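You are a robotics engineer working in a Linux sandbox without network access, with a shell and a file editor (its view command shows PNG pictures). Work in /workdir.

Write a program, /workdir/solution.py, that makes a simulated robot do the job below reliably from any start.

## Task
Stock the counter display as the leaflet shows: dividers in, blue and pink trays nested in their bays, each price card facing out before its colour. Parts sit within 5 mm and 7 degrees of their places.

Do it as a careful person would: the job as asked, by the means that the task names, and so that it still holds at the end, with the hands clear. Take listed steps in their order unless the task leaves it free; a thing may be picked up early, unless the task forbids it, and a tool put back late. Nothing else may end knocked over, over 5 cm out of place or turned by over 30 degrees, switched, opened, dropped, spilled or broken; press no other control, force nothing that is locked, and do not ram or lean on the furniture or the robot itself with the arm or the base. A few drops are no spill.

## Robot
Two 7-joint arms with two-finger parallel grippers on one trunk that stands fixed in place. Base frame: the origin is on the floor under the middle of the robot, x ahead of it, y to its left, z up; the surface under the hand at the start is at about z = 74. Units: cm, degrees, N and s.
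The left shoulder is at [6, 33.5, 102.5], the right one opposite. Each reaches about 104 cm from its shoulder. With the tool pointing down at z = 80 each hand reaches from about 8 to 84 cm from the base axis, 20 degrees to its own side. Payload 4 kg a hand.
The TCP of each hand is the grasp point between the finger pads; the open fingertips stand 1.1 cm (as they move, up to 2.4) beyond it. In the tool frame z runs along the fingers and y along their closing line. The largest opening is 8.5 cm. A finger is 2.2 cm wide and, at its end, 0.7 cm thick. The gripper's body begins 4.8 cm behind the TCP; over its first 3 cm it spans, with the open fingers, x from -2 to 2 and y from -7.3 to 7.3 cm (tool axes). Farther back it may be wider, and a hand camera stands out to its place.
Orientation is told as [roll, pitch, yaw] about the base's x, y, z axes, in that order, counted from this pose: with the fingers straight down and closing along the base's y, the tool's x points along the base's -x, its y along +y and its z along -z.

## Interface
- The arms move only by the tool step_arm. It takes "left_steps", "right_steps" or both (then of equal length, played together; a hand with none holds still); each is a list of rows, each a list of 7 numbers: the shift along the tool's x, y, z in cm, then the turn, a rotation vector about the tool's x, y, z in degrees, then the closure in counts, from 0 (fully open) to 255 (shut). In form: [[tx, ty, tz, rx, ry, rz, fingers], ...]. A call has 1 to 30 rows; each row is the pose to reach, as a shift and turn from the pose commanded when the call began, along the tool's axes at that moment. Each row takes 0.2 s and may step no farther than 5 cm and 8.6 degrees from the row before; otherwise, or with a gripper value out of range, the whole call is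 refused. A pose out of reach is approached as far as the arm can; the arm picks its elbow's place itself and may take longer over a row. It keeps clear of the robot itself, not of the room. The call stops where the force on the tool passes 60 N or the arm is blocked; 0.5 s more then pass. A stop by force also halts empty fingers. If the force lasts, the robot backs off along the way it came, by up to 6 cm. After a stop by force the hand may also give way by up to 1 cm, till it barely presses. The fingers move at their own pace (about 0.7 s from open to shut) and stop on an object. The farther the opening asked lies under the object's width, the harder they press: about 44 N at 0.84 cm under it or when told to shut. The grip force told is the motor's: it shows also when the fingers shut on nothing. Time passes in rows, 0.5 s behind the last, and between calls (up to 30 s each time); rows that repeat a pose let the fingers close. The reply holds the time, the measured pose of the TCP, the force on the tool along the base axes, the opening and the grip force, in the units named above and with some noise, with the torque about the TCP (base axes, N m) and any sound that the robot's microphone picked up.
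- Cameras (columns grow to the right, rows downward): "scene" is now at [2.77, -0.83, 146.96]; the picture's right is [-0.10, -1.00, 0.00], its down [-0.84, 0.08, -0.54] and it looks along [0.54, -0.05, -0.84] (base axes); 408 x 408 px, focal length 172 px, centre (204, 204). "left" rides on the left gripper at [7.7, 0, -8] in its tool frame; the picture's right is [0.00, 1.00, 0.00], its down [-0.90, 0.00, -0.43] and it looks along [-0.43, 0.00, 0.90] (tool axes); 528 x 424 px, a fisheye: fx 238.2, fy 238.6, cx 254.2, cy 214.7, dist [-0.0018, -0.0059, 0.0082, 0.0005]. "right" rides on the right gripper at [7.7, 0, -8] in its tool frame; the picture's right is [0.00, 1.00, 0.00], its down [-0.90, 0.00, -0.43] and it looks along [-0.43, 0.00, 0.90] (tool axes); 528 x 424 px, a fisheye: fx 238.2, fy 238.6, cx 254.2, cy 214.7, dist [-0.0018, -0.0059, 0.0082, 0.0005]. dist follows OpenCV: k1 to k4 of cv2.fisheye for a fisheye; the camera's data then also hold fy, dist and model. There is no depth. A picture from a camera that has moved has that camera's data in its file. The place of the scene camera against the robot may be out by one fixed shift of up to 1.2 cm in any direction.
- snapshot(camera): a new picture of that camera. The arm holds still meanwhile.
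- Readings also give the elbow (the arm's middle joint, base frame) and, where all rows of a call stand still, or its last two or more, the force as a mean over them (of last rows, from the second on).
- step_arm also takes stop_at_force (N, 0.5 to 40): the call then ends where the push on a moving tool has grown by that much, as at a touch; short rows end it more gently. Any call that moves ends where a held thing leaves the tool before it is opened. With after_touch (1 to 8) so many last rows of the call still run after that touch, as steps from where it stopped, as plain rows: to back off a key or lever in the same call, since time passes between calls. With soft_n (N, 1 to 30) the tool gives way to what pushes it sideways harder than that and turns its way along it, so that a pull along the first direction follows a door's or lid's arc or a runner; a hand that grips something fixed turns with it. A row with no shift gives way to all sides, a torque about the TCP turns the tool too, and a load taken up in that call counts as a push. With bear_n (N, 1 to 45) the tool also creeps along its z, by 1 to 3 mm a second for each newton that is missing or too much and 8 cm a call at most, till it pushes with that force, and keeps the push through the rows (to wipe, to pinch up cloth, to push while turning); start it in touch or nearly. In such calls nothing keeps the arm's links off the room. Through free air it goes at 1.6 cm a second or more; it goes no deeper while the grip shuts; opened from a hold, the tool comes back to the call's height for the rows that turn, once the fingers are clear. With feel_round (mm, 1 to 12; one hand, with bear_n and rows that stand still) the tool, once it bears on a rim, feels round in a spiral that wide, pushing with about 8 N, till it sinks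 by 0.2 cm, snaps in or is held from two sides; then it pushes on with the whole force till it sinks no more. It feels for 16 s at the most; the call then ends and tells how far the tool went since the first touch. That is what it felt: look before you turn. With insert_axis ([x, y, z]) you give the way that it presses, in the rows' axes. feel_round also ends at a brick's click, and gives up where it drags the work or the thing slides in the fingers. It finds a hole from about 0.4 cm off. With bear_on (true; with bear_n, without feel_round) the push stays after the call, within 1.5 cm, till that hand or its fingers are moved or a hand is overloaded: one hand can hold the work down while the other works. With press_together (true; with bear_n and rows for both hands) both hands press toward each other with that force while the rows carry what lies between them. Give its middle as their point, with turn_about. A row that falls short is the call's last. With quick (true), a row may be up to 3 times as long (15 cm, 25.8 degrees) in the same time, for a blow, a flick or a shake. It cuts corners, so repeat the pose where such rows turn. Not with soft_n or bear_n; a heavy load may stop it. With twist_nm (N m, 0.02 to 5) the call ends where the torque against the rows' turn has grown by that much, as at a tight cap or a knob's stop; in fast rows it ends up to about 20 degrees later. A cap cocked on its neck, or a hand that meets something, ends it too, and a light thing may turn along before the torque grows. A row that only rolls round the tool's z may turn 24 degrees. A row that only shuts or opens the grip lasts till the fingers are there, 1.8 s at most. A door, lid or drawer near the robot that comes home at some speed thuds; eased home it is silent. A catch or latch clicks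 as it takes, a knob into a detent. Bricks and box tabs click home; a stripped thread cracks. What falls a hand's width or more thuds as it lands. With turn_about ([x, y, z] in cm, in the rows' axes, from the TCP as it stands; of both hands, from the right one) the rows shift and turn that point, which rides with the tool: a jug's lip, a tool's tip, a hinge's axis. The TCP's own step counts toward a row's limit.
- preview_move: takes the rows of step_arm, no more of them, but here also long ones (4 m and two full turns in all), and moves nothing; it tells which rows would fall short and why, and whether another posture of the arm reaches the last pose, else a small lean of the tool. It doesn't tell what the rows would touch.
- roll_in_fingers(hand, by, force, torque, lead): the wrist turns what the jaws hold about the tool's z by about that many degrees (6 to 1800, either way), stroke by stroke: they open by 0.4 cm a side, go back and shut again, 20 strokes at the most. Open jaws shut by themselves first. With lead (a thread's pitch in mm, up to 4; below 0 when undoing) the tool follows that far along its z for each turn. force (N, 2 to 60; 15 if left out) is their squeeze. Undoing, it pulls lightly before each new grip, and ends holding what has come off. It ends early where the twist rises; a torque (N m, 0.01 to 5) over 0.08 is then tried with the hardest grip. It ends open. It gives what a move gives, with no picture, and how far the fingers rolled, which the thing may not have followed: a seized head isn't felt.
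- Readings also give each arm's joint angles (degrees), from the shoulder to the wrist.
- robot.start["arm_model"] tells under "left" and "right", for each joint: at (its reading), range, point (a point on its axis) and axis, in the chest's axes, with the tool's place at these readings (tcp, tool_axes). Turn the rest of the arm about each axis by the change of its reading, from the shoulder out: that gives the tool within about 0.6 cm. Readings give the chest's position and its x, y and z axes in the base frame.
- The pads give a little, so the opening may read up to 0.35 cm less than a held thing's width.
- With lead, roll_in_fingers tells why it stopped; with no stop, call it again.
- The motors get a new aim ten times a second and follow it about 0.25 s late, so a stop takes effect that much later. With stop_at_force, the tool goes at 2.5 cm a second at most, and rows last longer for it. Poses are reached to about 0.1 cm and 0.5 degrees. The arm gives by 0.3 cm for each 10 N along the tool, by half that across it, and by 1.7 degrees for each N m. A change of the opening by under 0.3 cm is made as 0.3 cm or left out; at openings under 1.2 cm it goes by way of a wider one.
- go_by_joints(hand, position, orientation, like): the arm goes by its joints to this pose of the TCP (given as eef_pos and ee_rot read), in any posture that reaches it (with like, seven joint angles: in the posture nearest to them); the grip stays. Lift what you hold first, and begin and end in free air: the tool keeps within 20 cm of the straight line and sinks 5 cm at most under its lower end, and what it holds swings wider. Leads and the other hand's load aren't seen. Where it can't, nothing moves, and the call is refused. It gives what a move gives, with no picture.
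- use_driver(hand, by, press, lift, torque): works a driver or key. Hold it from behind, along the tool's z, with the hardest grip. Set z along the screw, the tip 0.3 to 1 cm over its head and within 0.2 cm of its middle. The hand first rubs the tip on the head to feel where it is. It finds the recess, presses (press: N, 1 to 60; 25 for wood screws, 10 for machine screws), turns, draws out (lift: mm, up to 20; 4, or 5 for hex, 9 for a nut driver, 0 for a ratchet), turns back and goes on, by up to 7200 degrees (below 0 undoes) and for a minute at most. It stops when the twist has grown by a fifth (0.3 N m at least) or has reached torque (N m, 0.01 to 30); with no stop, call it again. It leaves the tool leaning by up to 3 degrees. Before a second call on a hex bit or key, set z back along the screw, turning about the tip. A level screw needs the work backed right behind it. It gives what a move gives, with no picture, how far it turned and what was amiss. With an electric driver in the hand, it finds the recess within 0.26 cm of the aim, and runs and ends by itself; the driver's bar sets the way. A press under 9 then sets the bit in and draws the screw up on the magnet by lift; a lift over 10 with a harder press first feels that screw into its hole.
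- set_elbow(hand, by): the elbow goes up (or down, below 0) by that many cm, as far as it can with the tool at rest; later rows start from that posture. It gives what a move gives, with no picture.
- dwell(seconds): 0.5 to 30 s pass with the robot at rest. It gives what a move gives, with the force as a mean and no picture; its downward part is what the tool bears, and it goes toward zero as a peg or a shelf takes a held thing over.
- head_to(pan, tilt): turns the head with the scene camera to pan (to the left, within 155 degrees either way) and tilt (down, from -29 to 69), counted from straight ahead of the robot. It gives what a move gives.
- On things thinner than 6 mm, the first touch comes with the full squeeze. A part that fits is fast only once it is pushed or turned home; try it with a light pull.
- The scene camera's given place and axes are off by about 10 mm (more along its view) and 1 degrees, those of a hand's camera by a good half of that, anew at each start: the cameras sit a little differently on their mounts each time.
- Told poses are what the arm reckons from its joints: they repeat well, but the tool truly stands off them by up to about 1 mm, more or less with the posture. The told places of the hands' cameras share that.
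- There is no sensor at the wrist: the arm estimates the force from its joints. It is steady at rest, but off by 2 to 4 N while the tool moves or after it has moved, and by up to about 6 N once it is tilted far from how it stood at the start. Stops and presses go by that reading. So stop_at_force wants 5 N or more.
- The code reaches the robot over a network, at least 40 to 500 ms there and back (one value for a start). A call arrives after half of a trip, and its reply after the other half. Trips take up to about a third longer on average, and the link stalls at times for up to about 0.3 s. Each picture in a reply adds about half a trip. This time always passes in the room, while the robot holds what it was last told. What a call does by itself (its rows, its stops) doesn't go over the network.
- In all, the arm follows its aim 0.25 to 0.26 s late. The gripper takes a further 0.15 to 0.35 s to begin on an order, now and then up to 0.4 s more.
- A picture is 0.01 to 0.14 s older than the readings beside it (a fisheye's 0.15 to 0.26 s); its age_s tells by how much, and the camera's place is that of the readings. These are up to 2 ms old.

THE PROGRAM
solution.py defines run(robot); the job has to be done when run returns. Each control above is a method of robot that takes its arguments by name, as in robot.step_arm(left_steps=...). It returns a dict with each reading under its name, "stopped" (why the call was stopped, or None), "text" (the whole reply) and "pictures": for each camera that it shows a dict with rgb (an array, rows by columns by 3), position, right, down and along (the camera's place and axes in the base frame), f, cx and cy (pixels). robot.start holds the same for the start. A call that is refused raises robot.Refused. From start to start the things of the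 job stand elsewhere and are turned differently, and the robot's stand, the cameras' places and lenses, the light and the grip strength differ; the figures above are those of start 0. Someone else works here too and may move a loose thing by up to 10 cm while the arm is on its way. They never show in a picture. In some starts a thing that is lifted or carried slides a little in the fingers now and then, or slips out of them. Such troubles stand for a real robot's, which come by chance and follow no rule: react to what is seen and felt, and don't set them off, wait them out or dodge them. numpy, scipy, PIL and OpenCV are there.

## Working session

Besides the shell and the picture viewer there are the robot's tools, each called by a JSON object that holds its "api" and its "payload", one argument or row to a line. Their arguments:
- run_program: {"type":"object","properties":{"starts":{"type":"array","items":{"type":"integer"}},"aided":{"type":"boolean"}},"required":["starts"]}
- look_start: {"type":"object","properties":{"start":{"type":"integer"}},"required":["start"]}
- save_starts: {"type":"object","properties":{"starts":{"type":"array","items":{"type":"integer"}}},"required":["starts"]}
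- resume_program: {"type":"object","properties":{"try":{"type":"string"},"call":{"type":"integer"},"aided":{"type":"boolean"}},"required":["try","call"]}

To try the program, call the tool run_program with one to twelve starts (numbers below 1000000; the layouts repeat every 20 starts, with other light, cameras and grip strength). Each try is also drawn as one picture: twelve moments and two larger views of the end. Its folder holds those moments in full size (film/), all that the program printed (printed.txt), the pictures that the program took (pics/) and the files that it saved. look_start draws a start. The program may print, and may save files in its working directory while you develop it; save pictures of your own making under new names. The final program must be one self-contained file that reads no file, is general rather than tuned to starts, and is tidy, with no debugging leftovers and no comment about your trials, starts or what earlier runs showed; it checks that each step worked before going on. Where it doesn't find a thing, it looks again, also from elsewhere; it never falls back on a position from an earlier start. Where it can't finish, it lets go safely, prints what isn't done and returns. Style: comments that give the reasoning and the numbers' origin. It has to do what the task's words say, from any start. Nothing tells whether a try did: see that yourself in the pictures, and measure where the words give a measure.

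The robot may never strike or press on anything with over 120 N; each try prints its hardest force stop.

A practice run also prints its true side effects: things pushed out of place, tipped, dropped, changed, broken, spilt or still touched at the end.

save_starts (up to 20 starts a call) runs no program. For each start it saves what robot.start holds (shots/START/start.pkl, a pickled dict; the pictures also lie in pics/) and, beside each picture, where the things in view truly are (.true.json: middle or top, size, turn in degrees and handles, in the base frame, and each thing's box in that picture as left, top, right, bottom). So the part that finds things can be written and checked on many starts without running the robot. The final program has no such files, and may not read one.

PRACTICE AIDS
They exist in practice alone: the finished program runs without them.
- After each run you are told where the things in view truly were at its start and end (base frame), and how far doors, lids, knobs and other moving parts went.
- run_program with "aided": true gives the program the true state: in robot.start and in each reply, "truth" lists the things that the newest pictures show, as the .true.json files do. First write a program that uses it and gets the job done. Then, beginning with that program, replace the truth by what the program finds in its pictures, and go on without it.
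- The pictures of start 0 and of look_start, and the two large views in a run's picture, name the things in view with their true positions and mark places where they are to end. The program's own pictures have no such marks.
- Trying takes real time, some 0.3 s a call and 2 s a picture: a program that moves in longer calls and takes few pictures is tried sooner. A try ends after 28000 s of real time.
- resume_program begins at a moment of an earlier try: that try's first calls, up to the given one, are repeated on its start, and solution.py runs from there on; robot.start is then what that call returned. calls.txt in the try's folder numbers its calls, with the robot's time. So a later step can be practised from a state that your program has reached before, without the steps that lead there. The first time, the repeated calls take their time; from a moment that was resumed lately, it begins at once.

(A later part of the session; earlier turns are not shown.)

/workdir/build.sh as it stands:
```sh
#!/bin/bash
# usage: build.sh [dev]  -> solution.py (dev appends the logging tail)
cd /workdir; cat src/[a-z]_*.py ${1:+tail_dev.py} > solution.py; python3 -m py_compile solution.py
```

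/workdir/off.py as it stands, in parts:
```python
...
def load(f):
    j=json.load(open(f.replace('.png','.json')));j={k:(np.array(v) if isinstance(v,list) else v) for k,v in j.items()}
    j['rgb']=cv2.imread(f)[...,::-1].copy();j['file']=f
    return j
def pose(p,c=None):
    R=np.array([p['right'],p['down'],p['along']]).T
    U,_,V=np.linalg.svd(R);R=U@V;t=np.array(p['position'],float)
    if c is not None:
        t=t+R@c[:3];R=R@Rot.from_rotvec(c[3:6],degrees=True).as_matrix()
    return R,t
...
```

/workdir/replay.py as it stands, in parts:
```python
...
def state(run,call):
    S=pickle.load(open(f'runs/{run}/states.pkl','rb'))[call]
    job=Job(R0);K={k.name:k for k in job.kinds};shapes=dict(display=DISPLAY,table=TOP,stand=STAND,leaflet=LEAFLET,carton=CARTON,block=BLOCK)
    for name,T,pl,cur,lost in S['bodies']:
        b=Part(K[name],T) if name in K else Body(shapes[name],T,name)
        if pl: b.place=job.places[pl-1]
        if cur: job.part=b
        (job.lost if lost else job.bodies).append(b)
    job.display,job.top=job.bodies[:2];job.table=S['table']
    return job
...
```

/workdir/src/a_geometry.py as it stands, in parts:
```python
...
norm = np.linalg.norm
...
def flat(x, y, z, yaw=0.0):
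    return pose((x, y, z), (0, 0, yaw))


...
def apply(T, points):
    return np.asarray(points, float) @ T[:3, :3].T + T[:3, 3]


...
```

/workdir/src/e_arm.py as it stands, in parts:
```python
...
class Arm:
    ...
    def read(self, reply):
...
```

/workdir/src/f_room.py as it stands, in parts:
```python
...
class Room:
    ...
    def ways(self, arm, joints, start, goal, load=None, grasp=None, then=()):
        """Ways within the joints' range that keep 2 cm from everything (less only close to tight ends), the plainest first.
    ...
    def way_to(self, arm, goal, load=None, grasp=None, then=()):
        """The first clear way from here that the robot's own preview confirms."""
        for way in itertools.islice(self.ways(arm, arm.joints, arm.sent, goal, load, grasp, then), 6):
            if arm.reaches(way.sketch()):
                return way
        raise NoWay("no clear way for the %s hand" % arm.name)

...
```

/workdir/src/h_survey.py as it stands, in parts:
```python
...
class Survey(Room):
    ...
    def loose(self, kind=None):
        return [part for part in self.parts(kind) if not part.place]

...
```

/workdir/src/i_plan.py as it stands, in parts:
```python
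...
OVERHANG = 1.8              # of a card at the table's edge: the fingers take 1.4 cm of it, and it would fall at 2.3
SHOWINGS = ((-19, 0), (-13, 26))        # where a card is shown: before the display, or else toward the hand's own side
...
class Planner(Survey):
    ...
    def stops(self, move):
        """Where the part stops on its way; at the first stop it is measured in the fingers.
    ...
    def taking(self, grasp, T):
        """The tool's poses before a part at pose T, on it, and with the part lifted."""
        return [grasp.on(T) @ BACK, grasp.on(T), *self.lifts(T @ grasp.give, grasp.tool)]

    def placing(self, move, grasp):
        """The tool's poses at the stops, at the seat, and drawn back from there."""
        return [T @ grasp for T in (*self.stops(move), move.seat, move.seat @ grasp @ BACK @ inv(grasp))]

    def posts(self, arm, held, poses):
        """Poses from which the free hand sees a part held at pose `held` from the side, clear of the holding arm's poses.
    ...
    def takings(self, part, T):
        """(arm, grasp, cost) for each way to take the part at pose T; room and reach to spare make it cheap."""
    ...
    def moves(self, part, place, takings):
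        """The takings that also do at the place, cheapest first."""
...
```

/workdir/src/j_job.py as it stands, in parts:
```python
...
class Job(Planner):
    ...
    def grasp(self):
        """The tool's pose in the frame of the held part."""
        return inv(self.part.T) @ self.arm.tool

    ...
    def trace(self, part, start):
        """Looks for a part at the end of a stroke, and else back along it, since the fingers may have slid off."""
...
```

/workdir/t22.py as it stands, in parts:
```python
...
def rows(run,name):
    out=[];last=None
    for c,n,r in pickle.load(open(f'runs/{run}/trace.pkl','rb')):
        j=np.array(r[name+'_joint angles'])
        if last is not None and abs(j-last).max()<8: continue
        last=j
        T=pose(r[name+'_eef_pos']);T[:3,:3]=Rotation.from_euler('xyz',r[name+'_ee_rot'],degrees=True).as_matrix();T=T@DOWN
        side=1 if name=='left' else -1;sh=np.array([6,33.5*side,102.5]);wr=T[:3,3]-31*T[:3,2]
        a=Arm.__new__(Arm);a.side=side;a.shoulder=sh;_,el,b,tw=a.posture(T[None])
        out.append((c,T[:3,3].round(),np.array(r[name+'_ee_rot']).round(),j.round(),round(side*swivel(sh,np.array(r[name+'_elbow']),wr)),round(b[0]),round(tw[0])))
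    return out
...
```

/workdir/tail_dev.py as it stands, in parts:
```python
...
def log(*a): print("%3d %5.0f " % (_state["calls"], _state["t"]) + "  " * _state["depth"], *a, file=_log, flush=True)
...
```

{"api": "run_program", "payload": {
  "starts": [600,601,602,603,604,605]
}}

```text
start 600: the program ran to its end; ended at 629 s after 269 calls; force stops 0; side effects: none; picture: runs/050_start600/film.png
truly, at the start (base frame, cm): shelf divider middle [39.9, -13.1, 76.5], turned -90.0 degrees; shelf divider middle [44.5, -5.4, 76.5], turned -89.0 degrees; shelf divider middle [48.9, -2.7, 76.5], turned -85.0 degrees; snack tray middle [70.6, 18.1, 75.9], turned 92.0 degrees; snack tray middle [48.3, -47.3, 75.9], turned 69.0 degrees; snack tray middle [53.1, 36.3, 75.9], turned 124.0 degrees; snack tray middle [78.3, -30.6, 75.9], turned -102.0 degrees; snack tray middle [50.0, 18.9, 75.9], turned -101.0 degrees; snack tray middle [47.5, -30.8, 75.9], turned -81.0 degrees; snack tray middle [79.6, 36.7, 75.9], turned 91.0 degrees; price card middle [82.5, -46.9, 77.1], turned -88.0 degrees; price card middle [77.5, -47.0, 77.1], turned -88.0 degrees; counter display middle [62.7, -7.0, 79.0], turned -90.0 degrees
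truly, at the end (base frame, cm): shelf divider middle [63.1, -19.8, 78.7], turned 0.0 degrees; shelf divider middle [63.1, -7.0, 78.7], turned 0.0 degrees; shelf divider middle [48.7, -1.7, 74.5], turned -83.0 degrees; snack tray middle [70.6, 18.1, 75.9], turned 92.0 degrees; snack tray middle [48.3, -47.3, 75.9], turned 69.0 degrees; snack tray middle [53.1, 36.3, 75.9], turned 124.0 degrees; snack tray middle [78.3, -30.6, 75.9], turned -102.0 degrees; snack tray middle [50.0, 18.9, 75.9], turned -101.0 degrees; snack tray middle [47.5, -30.8, 75.9], turned -81.0 degrees; snack tray middle [79.6, 36.7, 75.9], turned 91.0 degrees; price card middle [82.5, -46.9, 77.1], turned -88.0 degrees; price card middle [77.5, -47.0, 77.1], turned -88.0 degrees
the divider slipped out of the fingers; looking again
no divider can be taken; looking again
no divider can be taken; looking again
no divider can be taken; looking again
no divider can be taken; looking again
no divider can be taken; looking again
no divider can be taken; looking again
no divider can be taken; looking again
no divider can be taken; looking again
Stopping: no divider could be put in
Not done: divider, blue tray, pink tray, blue tray, pink tray, blue tray, pink tray, blue tray, blue card, pink card

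start 601: the program ran to its end; ended at 1495 s after 758 calls; force stops 0; side effects: none; picture: runs/050_start601/film.png
truly, at the start (base frame, cm): shelf divider middle [35.7, 8.4, 76.5], turned 71.0 degrees; shelf divider middle [34.9, -18.3, 76.5], turned -88.0 degrees; shelf divider middle [43.2, -18.8, 76.5], turned 101.0 degrees; snack tray middle [73.6, 13.0, 75.9], turned -83.0 degrees; snack tray middle [38.3, -54.7, 75.9], turned 177.0 degrees; snack tray middle [49.5, 31.2, 75.9], turned 104.0 degrees; snack tray middle [63.9, -34.7, 75.9], turned -92.0 degrees; snack tray middle [50.0, 15.4, 75.9], turned -82.0 degrees; snack tray middle [45.7, -37.5, 75.9], turned -78.0 degrees; snack tray middle [76.6, 30.0, 75.9], turned 60.0 degrees; price card middle [65.2, -48.4, 77.1], turned -68.0 degrees; price card middle [60.6, -50.2, 77.1], turned -68.0 degrees; counter display middle [57.7, -12.0, 79.0], turned -90.0 degrees; leaflet middle [87.8, -16.2, 87.3], turned -88.0 degrees; ticket block middle [62.9, -49.3, 75.0], turned -68.0 degrees
truly, at the end (base frame, cm): shelf divider middle [58.0, -12.0, 78.7], turned 0.0 degrees; shelf divider middle [58.0, 0.9, 78.7], turned 0.0 degrees; shelf divider middle [58.1, -24.8, 78.7], turned 0.0 degrees; snack tray middle [58.0, -5.7, 78.7], turned -90.0 degrees; snack tray middle [58.0, -5.7, 79.2], turned 90.0 degrees; snack tray middle [58.0, -5.7, 78.1], turned -90.0 degrees; snack tray middle [58.0, -5.7, 79.8], turned -90.0 degrees; snack tray middle [58.0, -18.4, 78.1], turned -90.0 degrees; snack tray middle [58.0, -18.5, 79.2], turned -90.0 degrees; snack tray middle [58.0, -18.4, 78.7], turned 90.0 degrees; price card middle [47.9, -5.7, 76.9], turned -90.0 degrees;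 price card middle [48.0, -18.4, 76.9], turned -90.0 degrees
the divider slipped out of the fingers; looking again
the divider slipped out of the fingers; looking again
the divider slipped out of the fingers; looking again
the pink tray slipped out of the fingers; looking again
the pink tray slipped out of the fingers; looking again
the blue tray slipped out of the fingers; looking again
the blue card slipped out of the fingers; looking again
The display is stocked.

start 602: the program ran to its end; ended at 2132 s after 951 calls; force stops 1, the hardest at 60 N; side effects: none; picture: runs/050_start602/film.png
truly, at the start (base frame, cm): shelf divider middle [25.4, 2.1, 76.5], turned 90.0 degrees; shelf divider middle [29.6, 1.3, 76.5], turned -87.0 degrees; shelf divider middle [34.1, 2.0, 76.5], turned -91.0 degrees; snack tray middle [54.9, 25.5, 75.9], turned -93.0 degrees; snack tray middle [41.7, -43.1, 75.9], turned 178.0 degrees; snack tray middle [33.4, 45.8, 75.9], turned 92.0 degrees; snack tray middle [61.5, -21.2, 75.9], turned -81.0 degrees; snack tray middle [34.6, 28.1, 75.9], turned -74.0 degrees; snack tray middle [33.6, -24.6, 75.9], turned -75.0 degrees; snack tray middle [59.6, 52.5, 75.9], turned -66.0 degrees; price card middle [66.1, -34.3, 77.1], turned -67.0 degrees; price card middle [61.5, -36.2, 77.1], turned -67.0 degrees; counter display middle [47.7, 3.0, 79.0], turned -90.0 degrees; ticket block middle [63.8, -35.3, 75.0], turned -67.0 degrees; leaflet middle [78.4, 10.6, 87.3], turned -97.0 degrees
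truly, at the end (base frame, cm): shelf divider middle [48.1, -9.8, 78.7], turned 0.0 degrees; shelf divider middle [48.0, 3.0, 78.7], turned -180.0 degrees; shelf divider middle [48.0, 15.8, 78.7], turned 180.0 degrees; snack tray middle [47.8, 9.4, 79.2], turned -90.0 degrees; snack tray middle [47.8, 9.4, 78.7], turned -90.0 degrees; snack tray middle [47.9, 9.4, 79.8], turned -90.0 degrees; snack tray middle [48.1, -3.5, 78.7], turned -90.0 degrees; snack tray middle [48.0, -3.5, 78.1], turned 90.0 degrees; snack tray middle [48.1, -3.5, 79.2], turned -90.0 degrees; price card middle [37.9, 9.3, 76.9], turned -90.0 degrees; price card middle [38.0, -3.4, 76.9], turned -90.0 degrees
the divider slipped out of the fingers; looking again
the pink tray does not sit right; looking again
the blue card slipped out of the fingers; looking again
the pink card slipped out of the fingers; looking again
The display is stocked.

start 603: the program ran to its end; ended at 1952 s after 940 calls; force stops 0; side effects: none; picture: runs/050_start603/film.png
truly, at the start (base frame, cm): shelf divider middle [21.8, -14.3, 76.5], turned -90.0 degrees; shelf divider middle [25.7, -17.1, 76.5], turned -87.0 degrees; shelf divider middle [32.7, -19.6, 76.5], turned -85.0 degrees; snack tray middle [54.1, 7.8, 75.9], turned -87.0 degrees; snack tray middle [32.4, -62.6, 75.9], turned 9.0 degrees; snack tray middle [40.0, 31.3, 75.9], turned -169.0 degrees; snack tray middle [54.2, -41.1, 75.9], turned -89.0 degrees; snack tray middle [29.8, 6.8, 75.9], turned -89.0 degrees; snack tray middle [32.3, -42.4, 75.9], turned -70.0 degrees; snack tray middle [71.9, 26.1, 75.9], turned 154.0 degrees; price card middle [64.2, -55.7, 77.1], turned -114.0 degrees; price card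 middle [59.6, -53.7, 77.1], turned -114.0 degrees; counter display middle [47.7, -17.0, 79.0], turned -90.0 degrees; ticket block middle [61.9, -54.7, 75.0], turned -114.0 degrees; leaflet middle [77.5, -12.1, 87.3], turned -99.0 degrees
truly, at the end (base frame, cm): shelf divider middle [48.0, -17.0, 78.7], turned -180.0 degrees; shelf divider middle [47.9, -4.1, 78.7], turned 0.0 degrees; shelf divider middle [48.0, -29.8, 78.7], turned 0.0 degrees; snack tray middle [48.0, -10.8, 78.7], turned -91.0 degrees; snack tray middle [48.0, -10.8, 79.2], turned -91.0 degrees; snack tray middle [48.0, -10.7, 78.1], turned -91.0 degrees; snack tray middle [48.1, -10.7, 79.8], turned -91.0 degrees; snack tray middle [48.0, -23.4, 78.1], turned 90.0 degrees; snack tray middle [48.0, -23.4, 79.2], turned 90.0 degrees; snack tray middle [48.0, -23.4, 78.7], turned 90.0 degrees; price card middle [38.1, -10.6, 76.9], turned -90.0 degrees; price card middle [34.2, -22.1, 74.6], turned -123.0 degrees
the divider slipped out of the fingers; looking again
the divider is not seen where it should be; looking again
the blue tray slipped out of the fingers; looking again
the blue card slipped out of the fingers; looking again
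the pink card slipped out of the fingers; looking again
no pink card can be taken; looking again
no pink card can be taken; looking again
no pink card can be taken; looking again
no pink card can be taken; looking again
no pink card can be taken; looking again
no pink card can be taken; looking again
no pink card can be taken; looking again
no pink card can be taken; looking again
Stopping: no pink card could be put in
Not done: pink card

start 604: the program ran to its end; ended at 1124 s after 586 calls; force stops 0; side effects: none; picture: runs/050_start604/film.png
truly, at the start (base frame, cm): shelf divider middle [31.2, -18.6, 76.5], turned -91.0 degrees; shelf divider middle [36.8, 0.0, 76.5], turned -84.0 degrees; shelf divider middle [43.1, -6.5, 76.5], turned -79.0 degrees; snack tray middle [63.0, 24.5, 75.9], turned -108.0 degrees; snack tray middle [51.1, -49.3, 75.9], turned 100.0 degrees; snack tray middle [44.2, 43.1, 75.9], turned 20.0 degrees; snack tray middle [64.3, -28.6, 75.9], turned -90.0 degrees; snack tray middle [38.9, 22.3, 75.9], turned -84.0 degrees; snack tray middle [43.6, -26.6, 75.9], turned -95.0 degrees; snack tray middle [73.0, 44.5, 75.9], turned -174.0 degrees; price card middle [74.8, -41.2, 77.1], turned -91.0 degrees; price card middle [69.8, -41.1, 77.1], turned -91.0 degrees; counter display middle [57.7, -2.0, 79.0], turned -90.0 degrees
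truly, at the end (base frame, cm): shelf divider middle [58.1, 10.8, 78.7], turned -180.0 degrees; shelf divider middle [58.1, -2.0, 78.7], turned 0.0 degrees; shelf divider middle [58.0, -14.8, 78.7], turned 0.0 degrees; snack tray middle [58.0, 4.4, 79.8], turned -91.0 degrees; snack tray middle [58.0, 4.4, 78.7], turned -91.0 degrees; snack tray middle [58.0, 4.4, 78.1], turned 89.0 degrees; snack tray middle [58.0, 4.3, 79.2], turned -91.0 degrees; snack tray middle [58.0, -8.4, 78.1], turned 90.0 degrees; snack tray middle [58.0, -8.4, 78.7], turned -90.0 degrees; snack tray middle [58.1, -8.4, 79.2], turned 90.0 degrees; price card middle [48.0, 4.4, 76.9], turned -90.0 degrees; price card middle [47.9, -8.3, 76.9], turned -90.0 degrees
the divider is not seen where it should be; looking again
the blue tray slipped out of the fingers; looking again
the pink card slipped out of the fingers; looking again
The display is stocked.

start 605: the program ran to its end; ended at 1772 s after 770 calls; force stops 0; side effects: none; picture: runs/050_start605/film.png
truly, at the start (base frame, cm): shelf divider middle [29.2, -0.1, 76.5], turned 91.0 degrees; shelf divider middle [33.3, 0.5, 76.5], turned -94.0 degrees; shelf divider middle [38.6, 5.2, 76.5], turned -83.0 degrees; snack tray middle [65.1, 27.0, 75.9], turned -89.0 degrees; snack tray middle [43.4, -43.8, 75.9], turned 97.0 degrees; snack tray middle [37.2, 51.1, 75.9], turned -21.0 degrees; snack tray middle [61.3, -21.0, 75.9], turned -89.0 degrees; snack tray middle [40.5, 27.7, 75.9], turned 86.0 degrees; snack tray middle [43.4, -19.3, 75.9], turned 84.0 degrees; snack tray middle [72.0, 42.5, 75.9], turned 172.0 degrees; price card middle [71.1, -33.3, 77.1], turned -66.0 degrees; price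 card middle [66.5, -35.3, 77.1], turned -66.0 degrees; counter display middle [52.7, 3.0, 79.0], turned -90.0 degrees; leaflet middle [81.7, -5.9, 87.3], turned -92.0 degrees; ticket block middle [68.8, -34.3, 75.0], turned -66.0 degrees
truly, at the end (base frame, cm): shelf divider middle [53.0, 3.1, 78.7], turned -180.0 degrees; shelf divider middle [53.0, -9.8, 78.7], turned -180.0 degrees; shelf divider middle [52.9, 15.8, 78.7], turned 0.0 degrees; snack tray middle [53.1, 9.4, 79.2], turned -90.0 degrees; snack tray middle [53.1, 9.4, 78.1], turned -90.0 degrees; snack tray middle [53.1, 9.4, 78.7], turned -90.0 degrees; snack tray middle [53.1, 9.4, 79.8], turned -90.0 degrees; snack tray middle [53.0, -3.4, 78.1], turned -90.0 degrees; snack tray middle [53.0, -3.4, 78.7], turned 90.0 degrees; snack tray middle [53.0, -3.4, 79.2], turned 90.0 degrees; price card middle [43.0, 9.5, 76.9], turned -90.0 degrees; price card middle [42.9, -3.3, 76.9], turned -90.0 degrees
the pink tray slipped out of the fingers; looking again
the blue card slipped out of the fingers; looking again
the blue card slipped out of the fingers; looking again
The display is stocked.
```

```bash
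cd /workdir; for n in 600 603 602; do echo "=== $n"; grep -E "will drop|RAISED|located|choose stroke|limit at" runs/050_start$n/log.txt | grep -v "shift_part RAISED" | cut -c1-210 | uniq -f2 | head -24; done; ls runs/050_start600/pics | tail -4;  ls runs/050_start603/pics | tail -4
```

```text
=== 600
135   286  will drop [('divider', 2, 0.26290476901840054)]
146   312  carry_out RAISED Trouble('the divider slipped out of the fingers')
174   392      located divider [48.78 -1.68 74.59] up [-0.    0.99 -0.13] 
176   400  choose RAISED Trouble('no divider can be taken')
=== 603
 79   144  will drop [('divider', 3, 0.1153876314315592)]
 93   175  carry_out RAISED Trouble('the divider slipped out of the fingers')
120   251      located divider [ 45.8  -29.89  79.51] up [ 0.08 -0.    1.  ] 
182   358  will drop [('divider', 4, 0.620903213876434)]
201   390  carry_out RAISED Trouble('the divider is not seen where it should be')
395   773  will drop [('tray', 1, 0.8382539770220118)]
403   790  carry_out RAISED Trouble('the blue tray slipped out of the fingers')
508   975  will drop [('card', 4, 0.7388715860474143)]
520   999  carry_out RAISED Trouble('the blue card slipped out of the fingers')
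545  1061      located blue card [ 28.79 -20.23  74.29] up [-1.  0.  0.] 
550  1067  choose stroke (blue card[ 29.16 -17.96  74.28  76.02  64.41 -76.09], left, [ 28.8  -20.18  76.81], [ 28.1  -12.19  76.81]) yaw 81 -> -0
573  1129  choose stroke (blue card[  30.45  -12.54   74.28  125.2     3.37 -125.39], right, [ 29.   -13.38  76.8 ], [28.88 19.06 76.8 ]) yaw -86 -> -90
597  1186  choose stroke (blue card[  30.45   19.21   74.18  126.91    0.52 -126.63], left, [28.86 19.09 76.81], [24.32 47.72 76.81]) yaw -134 -> -135
617  1234  choose stroke (blue card[  26.35   46.95   74.16  128.6    -0.77 -125.7 ], left, [24.72 46.96 76.74], [20.28 47.82 76.74]) yaw 180 -> 180
678  1379  will drop [('card', 4, 0.5975845866585447)]
699  1425  carry_out RAISED Trouble('the pink card slipped out of the fingers')
724  1483      located pink card [ 34.21 -22.19  74.82] up [-0.98  0.03  0.19] 
742  1489  choose RAISED Trouble('no pink card can be taken')
=== 602
 80   142  will drop [('divider', 2, 0.6507122715581753)]
 90   164  carry_out RAISED Trouble('the divider slipped out of the fingers')
117   245      located divider [42.99 -7.43 79.6 ] up [-0.1   0.03  0.99] 
357   778    settle RAISED Trouble('the pink tray does not sit right')
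357   778  carry_out RAISED Trouble('the pink tray does not sit right')
383   857      located pink tray [48.48 -1.86 80.6 ] up [-0.05  0.37  0.93] 
511  1095  carry_out RAISED Trouble('the blue card slipped out of the fingers')
537  1153      located blue card [ 50.12 -28.37  74.22] up [ 1.   -0.   -0.01] 
542  1159  choose stroke (blue card[ 52.36 -27.85  74.24  10.11 -90.01  10.35], right, [ 50.26 -27.8   76.74], [ 28.23 -15.6   76.74]) yaw 148 -> 135
563  1212  choose stroke (blue card[ 30.94 -16.34  74.24  -0.09 -90.01   0.4 ], left, [ 29.44 -15.59  76.76], [28.77  0.62 76.76]) yaw 90 -> 90
583  1265  choose stroke (blue card[ 29.7   -0.46  74.19  -0.23 -90.08  -0.08], right, [28.21  0.29 76.71], [28.8  32.62 76.71]) yaw -90 -> -90
607  1324  choose stroke (blue card[ 30.05  30.33  74.17  -0.63 -90.15  -0.21], left, [28.45 30.44 76.8 ], [24.22 59.97 76.8 ]) yaw 134 -> 135
635  1392    located blue card [25.34 44.7  74.18] up [ 1. -0. -0.] 
638  1396  choose stroke (blue card[ 27.64  44.78  74.19   1.53 -90.25   1.85], left, [26.15 44.59 76.81], [24.31 59.74 76.81]) yaw -88 -> -90
643  1414    !! stopped in row 14 (left hand): the force on the tool passed its limit at 60 N (the reading [] time: 1413.8 | left_eef_pos: [25.46, 50.94, 76.77] | left_ee_rot: [0.3, -20.8, -88.7] | left_contact
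659  1443  choose stroke (blue card[ 26.92  51.    74.21   0.76 -90.34   1.13], left, [25.43 50.22 76.71], [24.31 59.12 76.71]) yaw -89 -> -90
679  1491  choose stroke (blue card[ 25.73  59.71  74.19  -0.08 -89.98   0.22], left, [23.48 59.71 76.72], [19.57 59.88 76.72]) yaw -180 -> 180
741  1638  will drop [('card', 4, 0.5975932722597586)]
761  1682  carry_out RAISED Trouble('the pink card slipped out of the fingers')
788  1744      located pink card [34.19 -3.69 74.27] up [-1.   -0.    0.01] 
793  1750  choose stroke (pink card[31.92 -3.28 74.26  7.85 89.34 -8.17], right, [32.66 -3.41 76.8 ], [26.45  0.15 76.8 ]) yaw -10 -> -10
815  1801  choose stroke (pink card[25.81  0.22 74.23  7.41 89.91 -8.5 ], right, [27.15 -0.78 76.75], [27.56 24.88 76.75]) yaw -100 -> 160
837  1855  choose stroke (pink card[ 28.01  25.45  74.16  80.22  60.88 -80.71], left, [27.49 23.94 76.8 ], [24.22 55.97 76.8 ]) yaw -151 -> 135
865  1926    located pink card [22.29 53.24 74.22] up [-1.  0.  0.] 
309_right.json
309_right.png
313_right.json
313_right.png
981_right.json
981_right.png
984_right.json
984_right.png
```

```bash
cd /workdir && sed -n '/^724/,/^760/p' runs/050_start603/log.txt | grep -v refit | cut -c1-180 | head -60
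```

```text
724  1483        faces_out True
724  1483        head_lead 0.17
724  1483      located pink card [ 34.21 -22.19  74.82] up [-0.98  0.03  0.19] 
726  1489      not workable left [32.11 50.  ] 36
726  1489      not workable left [28.11 50.01] 36
726  1489      not workable left [36.11 50.  ] 36
726  1489      not workable left [24.11 50.01] 36
726  1489      not workable left [40.11 50.  ] 36
726  1489      not workable left [44.11 49.99] 36
726  1489      not workable left [32.11 50.  ] 72
726  1489      not workable left [28.11 50.01] 72
726  1489      not workable left [36.11 50.  ] 72
726  1489      not workable left [24.11 50.01] 72
726  1489      not workable left [40.11 50.  ] 72
726  1489      not workable left [44.11 49.99] 72
726  1489      not workable left [28.11 50.01] 37
726  1489      not workable left [24.11 50.01] 37
726  1489      not workable left [32.11 50.  ] 37
726  1489      not workable left [36.11 50.  ] 37
726  1489      not workable left [40.11 50.  ] 37
726  1489      not workable left [44.11 49.99] 37
726  1489      not workable left [28.11 50.01] 73
726  1489      not workable left [24.11 50.01] 73
726  1489      not workable left [32.11 50.  ] 73
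726  1489      not workable left [36.11 50.  ] 73
726  1489      not workable left [40.11 50.  ] 73
726  1489      not workable left [44.11 49.99] 73
726  1489      not workable left [24.11 50.01] 39
727  1489      not workable left [28.11 50.01] 39
728  1489      not workable left [32.11 50.  ] 39
729  1489      not workable left [36.11 50.  ] 39
729  1489      not workable left [40.11 50.  ] 39
729  1489      not workable left [44.11 49.99] 39
729  1489      not workable left [24.11 50.01] 75
729  1489      not workable left [28.11 50.01] 75
729  1489      not workable left [32.11 50.  ] 75
729  1489      not workable left [36.11 50.  ] 75
729  1489      not workable left [40.11 50.  ] 75
729  1489      not workable left [44.11 49.99] 75
730  1489      not workable left [24.11 50.01] 41
731  1489      not workable left [28.11 50.01] 41
732  1489      not workable left [32.11 50.  ] 41
733  1489      not workable left [36.11 50.  ] 41
734  1489      not workable left [40.11 50.  ] 41
734  1489      not workable left [44.11 49.99] 41
734  1489      not workable left [24.11 50.01] 77
734  1489      not workable left [28.11 50.01] 77
734  1489      not workable left [32.11 50.  ] 77
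734  1489      not workable left [36.11 50.  ] 77
734  1489      not workable left [40.11 50.  ] 77
734  1489      not workable left [44.11 49.99] 77
734  1489    ledge False
734  1489      not workable left [32.11 50.  ] 36
734  1489      not workable left [28.11 50.01] 36
734  1489      not workable left [36.11 50.  ] 36
734  1489      not workable left [24.11 50.01] 36
734  1489      not workable left [40.11 50.  ] 36
734  1489      not workable left [44.11 49.99] 36
734  1489      not workable left [32.11 50.  ] 72
734  1489      not workable left [28.11 50.01] 72
```

```bash
cd /workdir && python3 - <<'EOF'
from PIL import Image
a=Image.open('runs/050_start600/pics/309_right.png');b=Image.open('runs/050_start603/pics/981_right.png')
c=Image.new('RGB',(1056,424));c.paste(a,(0,0));c.paste(b,(528,0));c.save('v/a.png')
EOF
```

```text
(no output)
```

View /workdir/v/a.png

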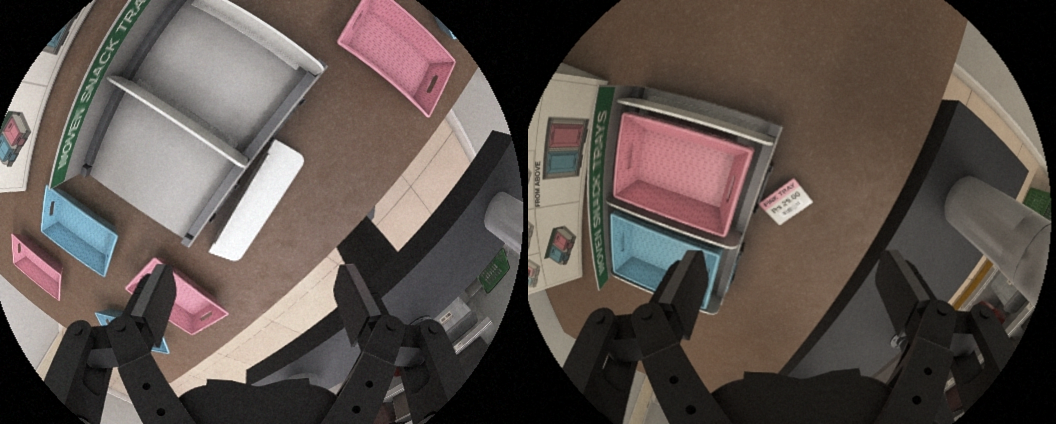

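```bash
cd /workdir && sed -n '726,734p' runs/050_start603/calls.txt | tr '\n' ';'; grep -E "^(72[5-9]|73[0-4]) .*preview" runs/050_start603/log.txt | cut -c1-200; ./build.sh; cat > t84.py <<'EOF'
from replay import *
import pickle
run='050_start603'
S=pickle.load(open(f'runs/{run}/states.pkl','rb'));print([(c,s['action'][:3],s['place']) for c,s in S.items()][-12:])
job=state(run,742)
tr={c:r for c,n,r in pickle.load(open(f'runs/{run}/trace.pkl','rb'))}
r=tr[max(c for c in tr if c<=742)]
for a in job.arms: a.read(r); a.sent=a.tool; a.reaches=lambda p:True
card=job.loose()[0];place=job.places[11];face=np.sign(card.T[2,0])
spots = [job.top.T @ flat(x, y, 0.08, yaw) @ pose((OVERHANG - 4.6, 0, 0), (0, 90, 0)) @ flat(0, 0, 0, 90 + 90 * face) for away in range(5, 26, 4) for x, y, yaw in ((0, -away, 180), (away, 0, 90))]
for T in spots:
    tk=list(job.takings(card,T));mv=job.moves(card,place,tk)
    print(T[:2,3].round(),'takings',[card.kind.grasps.index(g) for a,g,c in tk],'moves',[(card.kind.grasps.index(m.grasp),round(m.cost,1)) for m in mv])
    for m in mv[:8]:
        arm=m.arm;taking=job.taking(m.grasp,T);arm.asked=m.grasp.opening
        try: ap=job.way_to(arm,taking[0],then=taking[1:])
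        except NoWay: print('    ',card.kind.grasps.index(m.grasp),'no approach');continue
        out=[]
        for m.showing in SHOWINGS:
            stop,*onward=job.placing(m,m.grasp.tool)
            out.append((len(list(job.posts(arm,job.stops(m)[0],[stop]))),len(list(job.ways(arm,ap.joints,taking[-1],stop,card,m.grasp.tool,onward)))))
        print('    ',card.kind.grasps.index(m.grasp),'posts,ways',out,ap.joints.round())
EOF
python3 t84.py
```

```text
726 1489.2 s step_arm;727 1499.3 s preview_move;728 1500.2 s preview_move;729 1501.1 s preview_move;730 1503.9 s preview_move;731 1504.7 s preview_move;732 1505.7 s preview_move;733 1506.6 s preview_move;734 1507.8 s preview_move;[(770, 'rec', 11), (782, 'adv', 11), (798, 'rec', 11), (811, 'adv', 11), (827, 'rec', 11), (839, 'adv', 11), (855, 'rec', 11), (867, 'adv', 11), (883, 'rec', 11), (895, 'adv', 11), (911, 'rec', 11), (924, 'adv', 11)]
[22. 48.] takings [32, 34, 70, 81, 82, 84, 86, 88] moves []
[24. 50.] takings [7, 19, 21, 23, 25, 36, 37, 39, 41, 43, 52, 55, 57, 59, 61, 72, 73, 75, 77, 79] moves [(36, np.float64(10.1)), (72, np.float64(10.5)), (37, np.float64(11.2)), (73, np.float64(11.6)), (39, np.float64(12.2)), (75, np.float64(12.6)), (41, np.float64(13.3)), (77, np.float64(13.8)), (21, np.float64(13.8)), (57, np.float64(13.8)), (23, np.float64(14.2)), (59, np.float64(14.2)), (43, np.float64(14.5)), (52, np.float64(14.8)), (79, np.float64(15.0)), (25, np.float64(15.1)), (61, np.float64(15.1)), (7, np.float64(15.4)), (19, np.float64(16.5)), (55, np.float64(16.5))]
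     36 no approach
     72 no approach
     37 no approach
     73 no approach
     39 no approach
     75 no approach
     41 posts,ways [(26, 0), (25, 0)] [-57.  69.  21.  85. -56. 113. -95.]
     77 no approach
[22. 44.] takings [] moves []
[28. 50.] takings [7, 19, 21, 23, 25, 36, 37, 39, 41, 43, 52, 55, 57, 59, 61, 72, 73, 75, 77, 79] moves [(36, np.float64(10.0)), (72, np.float64(10.4)), (37, np.float64(11.1)), (73, np.float64(11.6)), (39, np.float64(12.2)), (75, np.float64(12.6)), (41, np.float64(13.4)), (77, np.float64(13.8)), (21, np.float64(14.0)), (57, np.float64(14.0)), (23, np.float64(14.3)), (59, np.float64(14.3)), (43, np.float64(14.6)), (79, np.float64(15.0)), (25, np.float64(15.2)), (61, np.float64(15.2)), (19, np.float64(17.9)), (55, np.float64(17.9)), (52, np.float64(18.4)), (7, np.float64(18.9))]
     36 no approach
     72 no approach
     37 no approach
     73 no approach
     39 posts,ways [(26, 0), (25, 0)] [ -60.   71.   10.   79.  -57.  109. -105.]
     75 no approach
     41 posts,ways [(26, 0), (25, 0)] [ -59.   69.   11.   81.  -56.  108. -104.]
     77 no approach
[22. 40.] takings [] moves []
[32. 50.] takings [19, 21, 23, 25, 36, 37, 39, 41, 43, 55, 57, 59, 61, 72, 73, 75, 77, 79] moves [(36, np.float64(10.0)), (72, np.float64(10.4)), (37, np.float64(11.2)), (73, np.float64(11.6)), (39, np.float64(12.2)), (75, np.float64(12.7)), (41, np.float64(13.4)), (77, np.float64(13.8)), (21, np.float64(14.5)), (57, np.float64(14.5)), (23, np.float64(14.5)), (59, np.float64(14.5)), (43, np.float64(14.6)), (79, np.float64(15.0)), (25, np.float64(15.4)), (61, np.float64(15.4)), (19, np.float64(24.3)), (55, np.float64(24.3))]
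     36 no approach
     72 no approach
     37 no approach
     73 no approach
     39 posts,ways [(26, 0), (25, 0)] [ -57.   72.    8.   75.  -60.  109. -110.]
     75 no approach
     41 posts,ways [(26, 0), (25, 0)] [ -56.   70.   10.   76.  -60.  108. -108.]
     77 no approach
[22. 36.] takings [] moves []
[36. 50.] takings [21, 23, 25, 36, 37, 39, 41, 43, 57, 59, 61, 72, 73, 75, 77, 79] moves [(36, np.float64(10.0)), (72, np.float64(10.4)), (37, np.float64(11.2)), (73, np.float64(11.6)), (39, np.float64(12.3)), (75, np.float64(12.7)), (41, np.float64(13.5)), (77, np.float64(13.9)), (43, np.float64(14.7)), (23, np.float64(14.8)), (59, np.float64(14.8)), (79, np.float64(15.1)), (57, np.float64(15.4)), (21, np.float64(15.4)), (25, np.float64(15.5)), (61, np.float64(15.5))]
     36 no approach
     72 no approach
     37 no approach
     73 no approach
     39 posts,ways [(26, 0), (25, 0)] [ -55.   74.    8.   70.  -64.  109. -115.]
     75 no approach
     41 posts,ways [(26, 0), (25, 0)] [ -53.   72.   10.   71.  -64.  108. -113.]
     77 no approach
[22. 32.] takings [] moves []
[40. 50.] takings [21, 23, 25, 36, 37, 39, 41, 43, 57, 59, 61, 72, 73, 75, 77, 79] moves [(36, np.float64(10.1)), (72, np.float64(10.5)), (37, np.float64(11.3)), (73, np.float64(11.7)), (39, np.float64(12.4)), (75, np.float64(12.8)), (41, np.float64(13.6)), (77, np.float64(14.0)), (43, np.float64(14.8)), (79, np.float64(15.2)), (23, np.float64(15.3)), (59, np.float64(15.3)), (25, np.float64(15.8)), (61, np.float64(15.8)), (21, np.float64(17.7)), (57, np.float64(17.7))]
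     36 no approach
     72 no approach
     37 no approach
     73 no approach
     39 no approach
     75 no approach
     41 posts,ways [(26, 0), (25, 0)] [ -51.   74.    9.   65.  -68.  107. -119.]
     77 no approach
[22. 28.] takings [] moves []
[44. 50.] takings [21, 23, 25, 36, 37, 39, 41, 43, 57, 59, 61, 72, 73, 75, 77, 79] moves [(36, np.float64(10.2)), (72, np.float64(10.6)), (37, np.float64(11.4)), (73, np.float64(11.9)), (39, np.float64(12.5)), (75, np.float64(13.0)), (41, np.float64(13.7)), (77, np.float64(14.1)), (43, np.float64(14.9)), (79, np.float64(15.4)), (25, np.float64(16.2)), (61, np.float64(16.2)), (23, np.float64(16.3)), (59, np.float64(16.3)), (21, np.float64(40.8)), (57, np.float64(40.8))]
     36 no approach
     72 no approach
     37 no approach
     73 no approach
     39 no approach
     75 no approach
     41 no approach
     77 no approach
```

```bash
cd /workdir && cat > t85.py <<'EOF'
import glob,re,sys,pickle,numpy as np
from dev import *
rows=[]
for d in sorted(glob.glob('runs/0[2-9]*_start*')):
    try: L=[l for l in open(d+'/log.txt')];tr={c:r for c,n,r in pickle.load(open(d+'/trace.pkl','rb'))}
    except Exception: continue
    for i,l in enumerate(L):
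        if 'choose stroke' in l and 'card' in l:
            nums=lambda s:np.array(re.findall(r'-?\d+\.?\d*',s),float)
            a,b=[nums(x) for x in re.findall(r'\[([^\]]*)\]',l)[1:3]]
            hand='left' if ', left,' in l else 'right'
            goal=lean=got=None;stop=False
            for m in L[i+1:]:
                if 'limit at' in m: stop=True
                if ' pushed ' in m:
                    r=tr[int(m.split()[0])];R=Rotation.from_euler('xyz',r[hand+'_ee_rot'],degrees=True).as_matrix();lean=np.degrees(np.arccos(R[2,2]))
                if ' review ' in m and goal is None: goal=nums(m.split('review')[1])
                if ' choose ' in m:
                    if 'card[' in m:
                        s=nums(re.search(r'card\[([^\]]*)\]',m).group(1));got=apply(pose(s[:3],s[3:]),(0,0,2.3))
                    break
            if got is not None and goal is not None: rows.append((d[5:],norm((b-a)[:2]),lean,norm((got-goal)[:2]),stop))
for name,sel in(('old flat',lambda r:r[0]<'050' and r[2]<3),('old 20',lambda r:r[0]<'050' and r[2]>15),('new 6',lambda r:r[0]>'050' and 3<r[2]<15),('new flat',lambda r:r[0]>'050' and r[2]<3),('new 20',lambda r:r[0]>'050' and r[2]>15)):
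    e=np.array([r[3] for r in rows if sel(r)]);
    if len(e): print(name,len(e),'median %.2f'%np.median(e),'>2cm',(e>2).sum(),'>5cm',(e>5).sum(),'stops',sum(r[4] for r in rows if sel(r)))
for r in rows:
    if r[0]>'050' and (r[3]>1 or r[4]): print(r[0],np.round(r[1:],2))
EOF
python3 t85.py; grep -n "outline" src/b_vision.py | head
```

```text
47:        self.outline = np.vstack([edge_samples(self.hulls, 2.0)[0], *(hull.corners for hull in self.hulls)])
48:        self.middle = (self.outline.min(0) + self.outline.max(0)) / 2
134:        outline = self.project(np.vstack([apply(body.T, body.shape.outline) for body in bodies]))
135:        low, high = np.clip([outline.min(0) - 15, outline.max(0) + 15], [0, 0], self.rgb.shape[1::-1])/workdir/t85.py:16: RuntimeWarning: invalid value encountered in arccos
  r=tr[int(m.split()[0])];R=Rotation.from_euler('xyz',r[hand+'_ee_rot'],degrees=True).as_matrix();lean=np.degrees(np.arccos(R[2,2]))
Traceback (most recent call last):
  File "/workdir/t85.py", line 24, in <module>
    e=np.array([r[3] for r in rows if sel(r)]);
                                      ~~~^^^
  File "/workdir/t85.py", line 23, in <lambda>
    for name,sel in(('old flat',lambda r:r[0]<'050' and r[2]<3),('old 20',lambda r:r[0]<'050' and r[2]>15),('new 6',lambda r:r[0]>'050' and 3<r[2]<15),('new flat',lambda r:r[0]>'050' and r[2]<3),('new 20',lambda r:r[0]>'050' and r[2]>15)):
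                                                        ^^^^^^
TypeError: '<' not supported between instances of 'NoneType' and 'int'
```

```bash
cd /workdir && sed -i 's/if got is not None and goal is not None:/if got is not None and goal is not None and lean is not None:/; s/np.arccos(R\[2,2\])/np.arccos(min(1,R[2,2]))/' t85.py && python3 t85.py
```

```text
old flat 85 median 0.49 >2cm 10 >5cm 1 stops 3
old 20 6 median 0.29 >2cm 0 >5cm 0 stops 0
new 6 21 median 0.39 >2cm 1 >5cm 0 stops 0
new 20 5 median 0.95 >2cm 2 >5cm 1 stops 1
050_start601 [32.93  6.1   1.48  0.  ]
050_start602 [32.34  6.1   1.58  0.  ]
050_start602 [29.83 20.2  15.38  0.  ]
050_start602 [15.26 20.8   0.02  1.  ]
050_start602 [32.2  20.    2.83  0.  ]
050_start605 [32.16  6.    2.26  0.  ]
```

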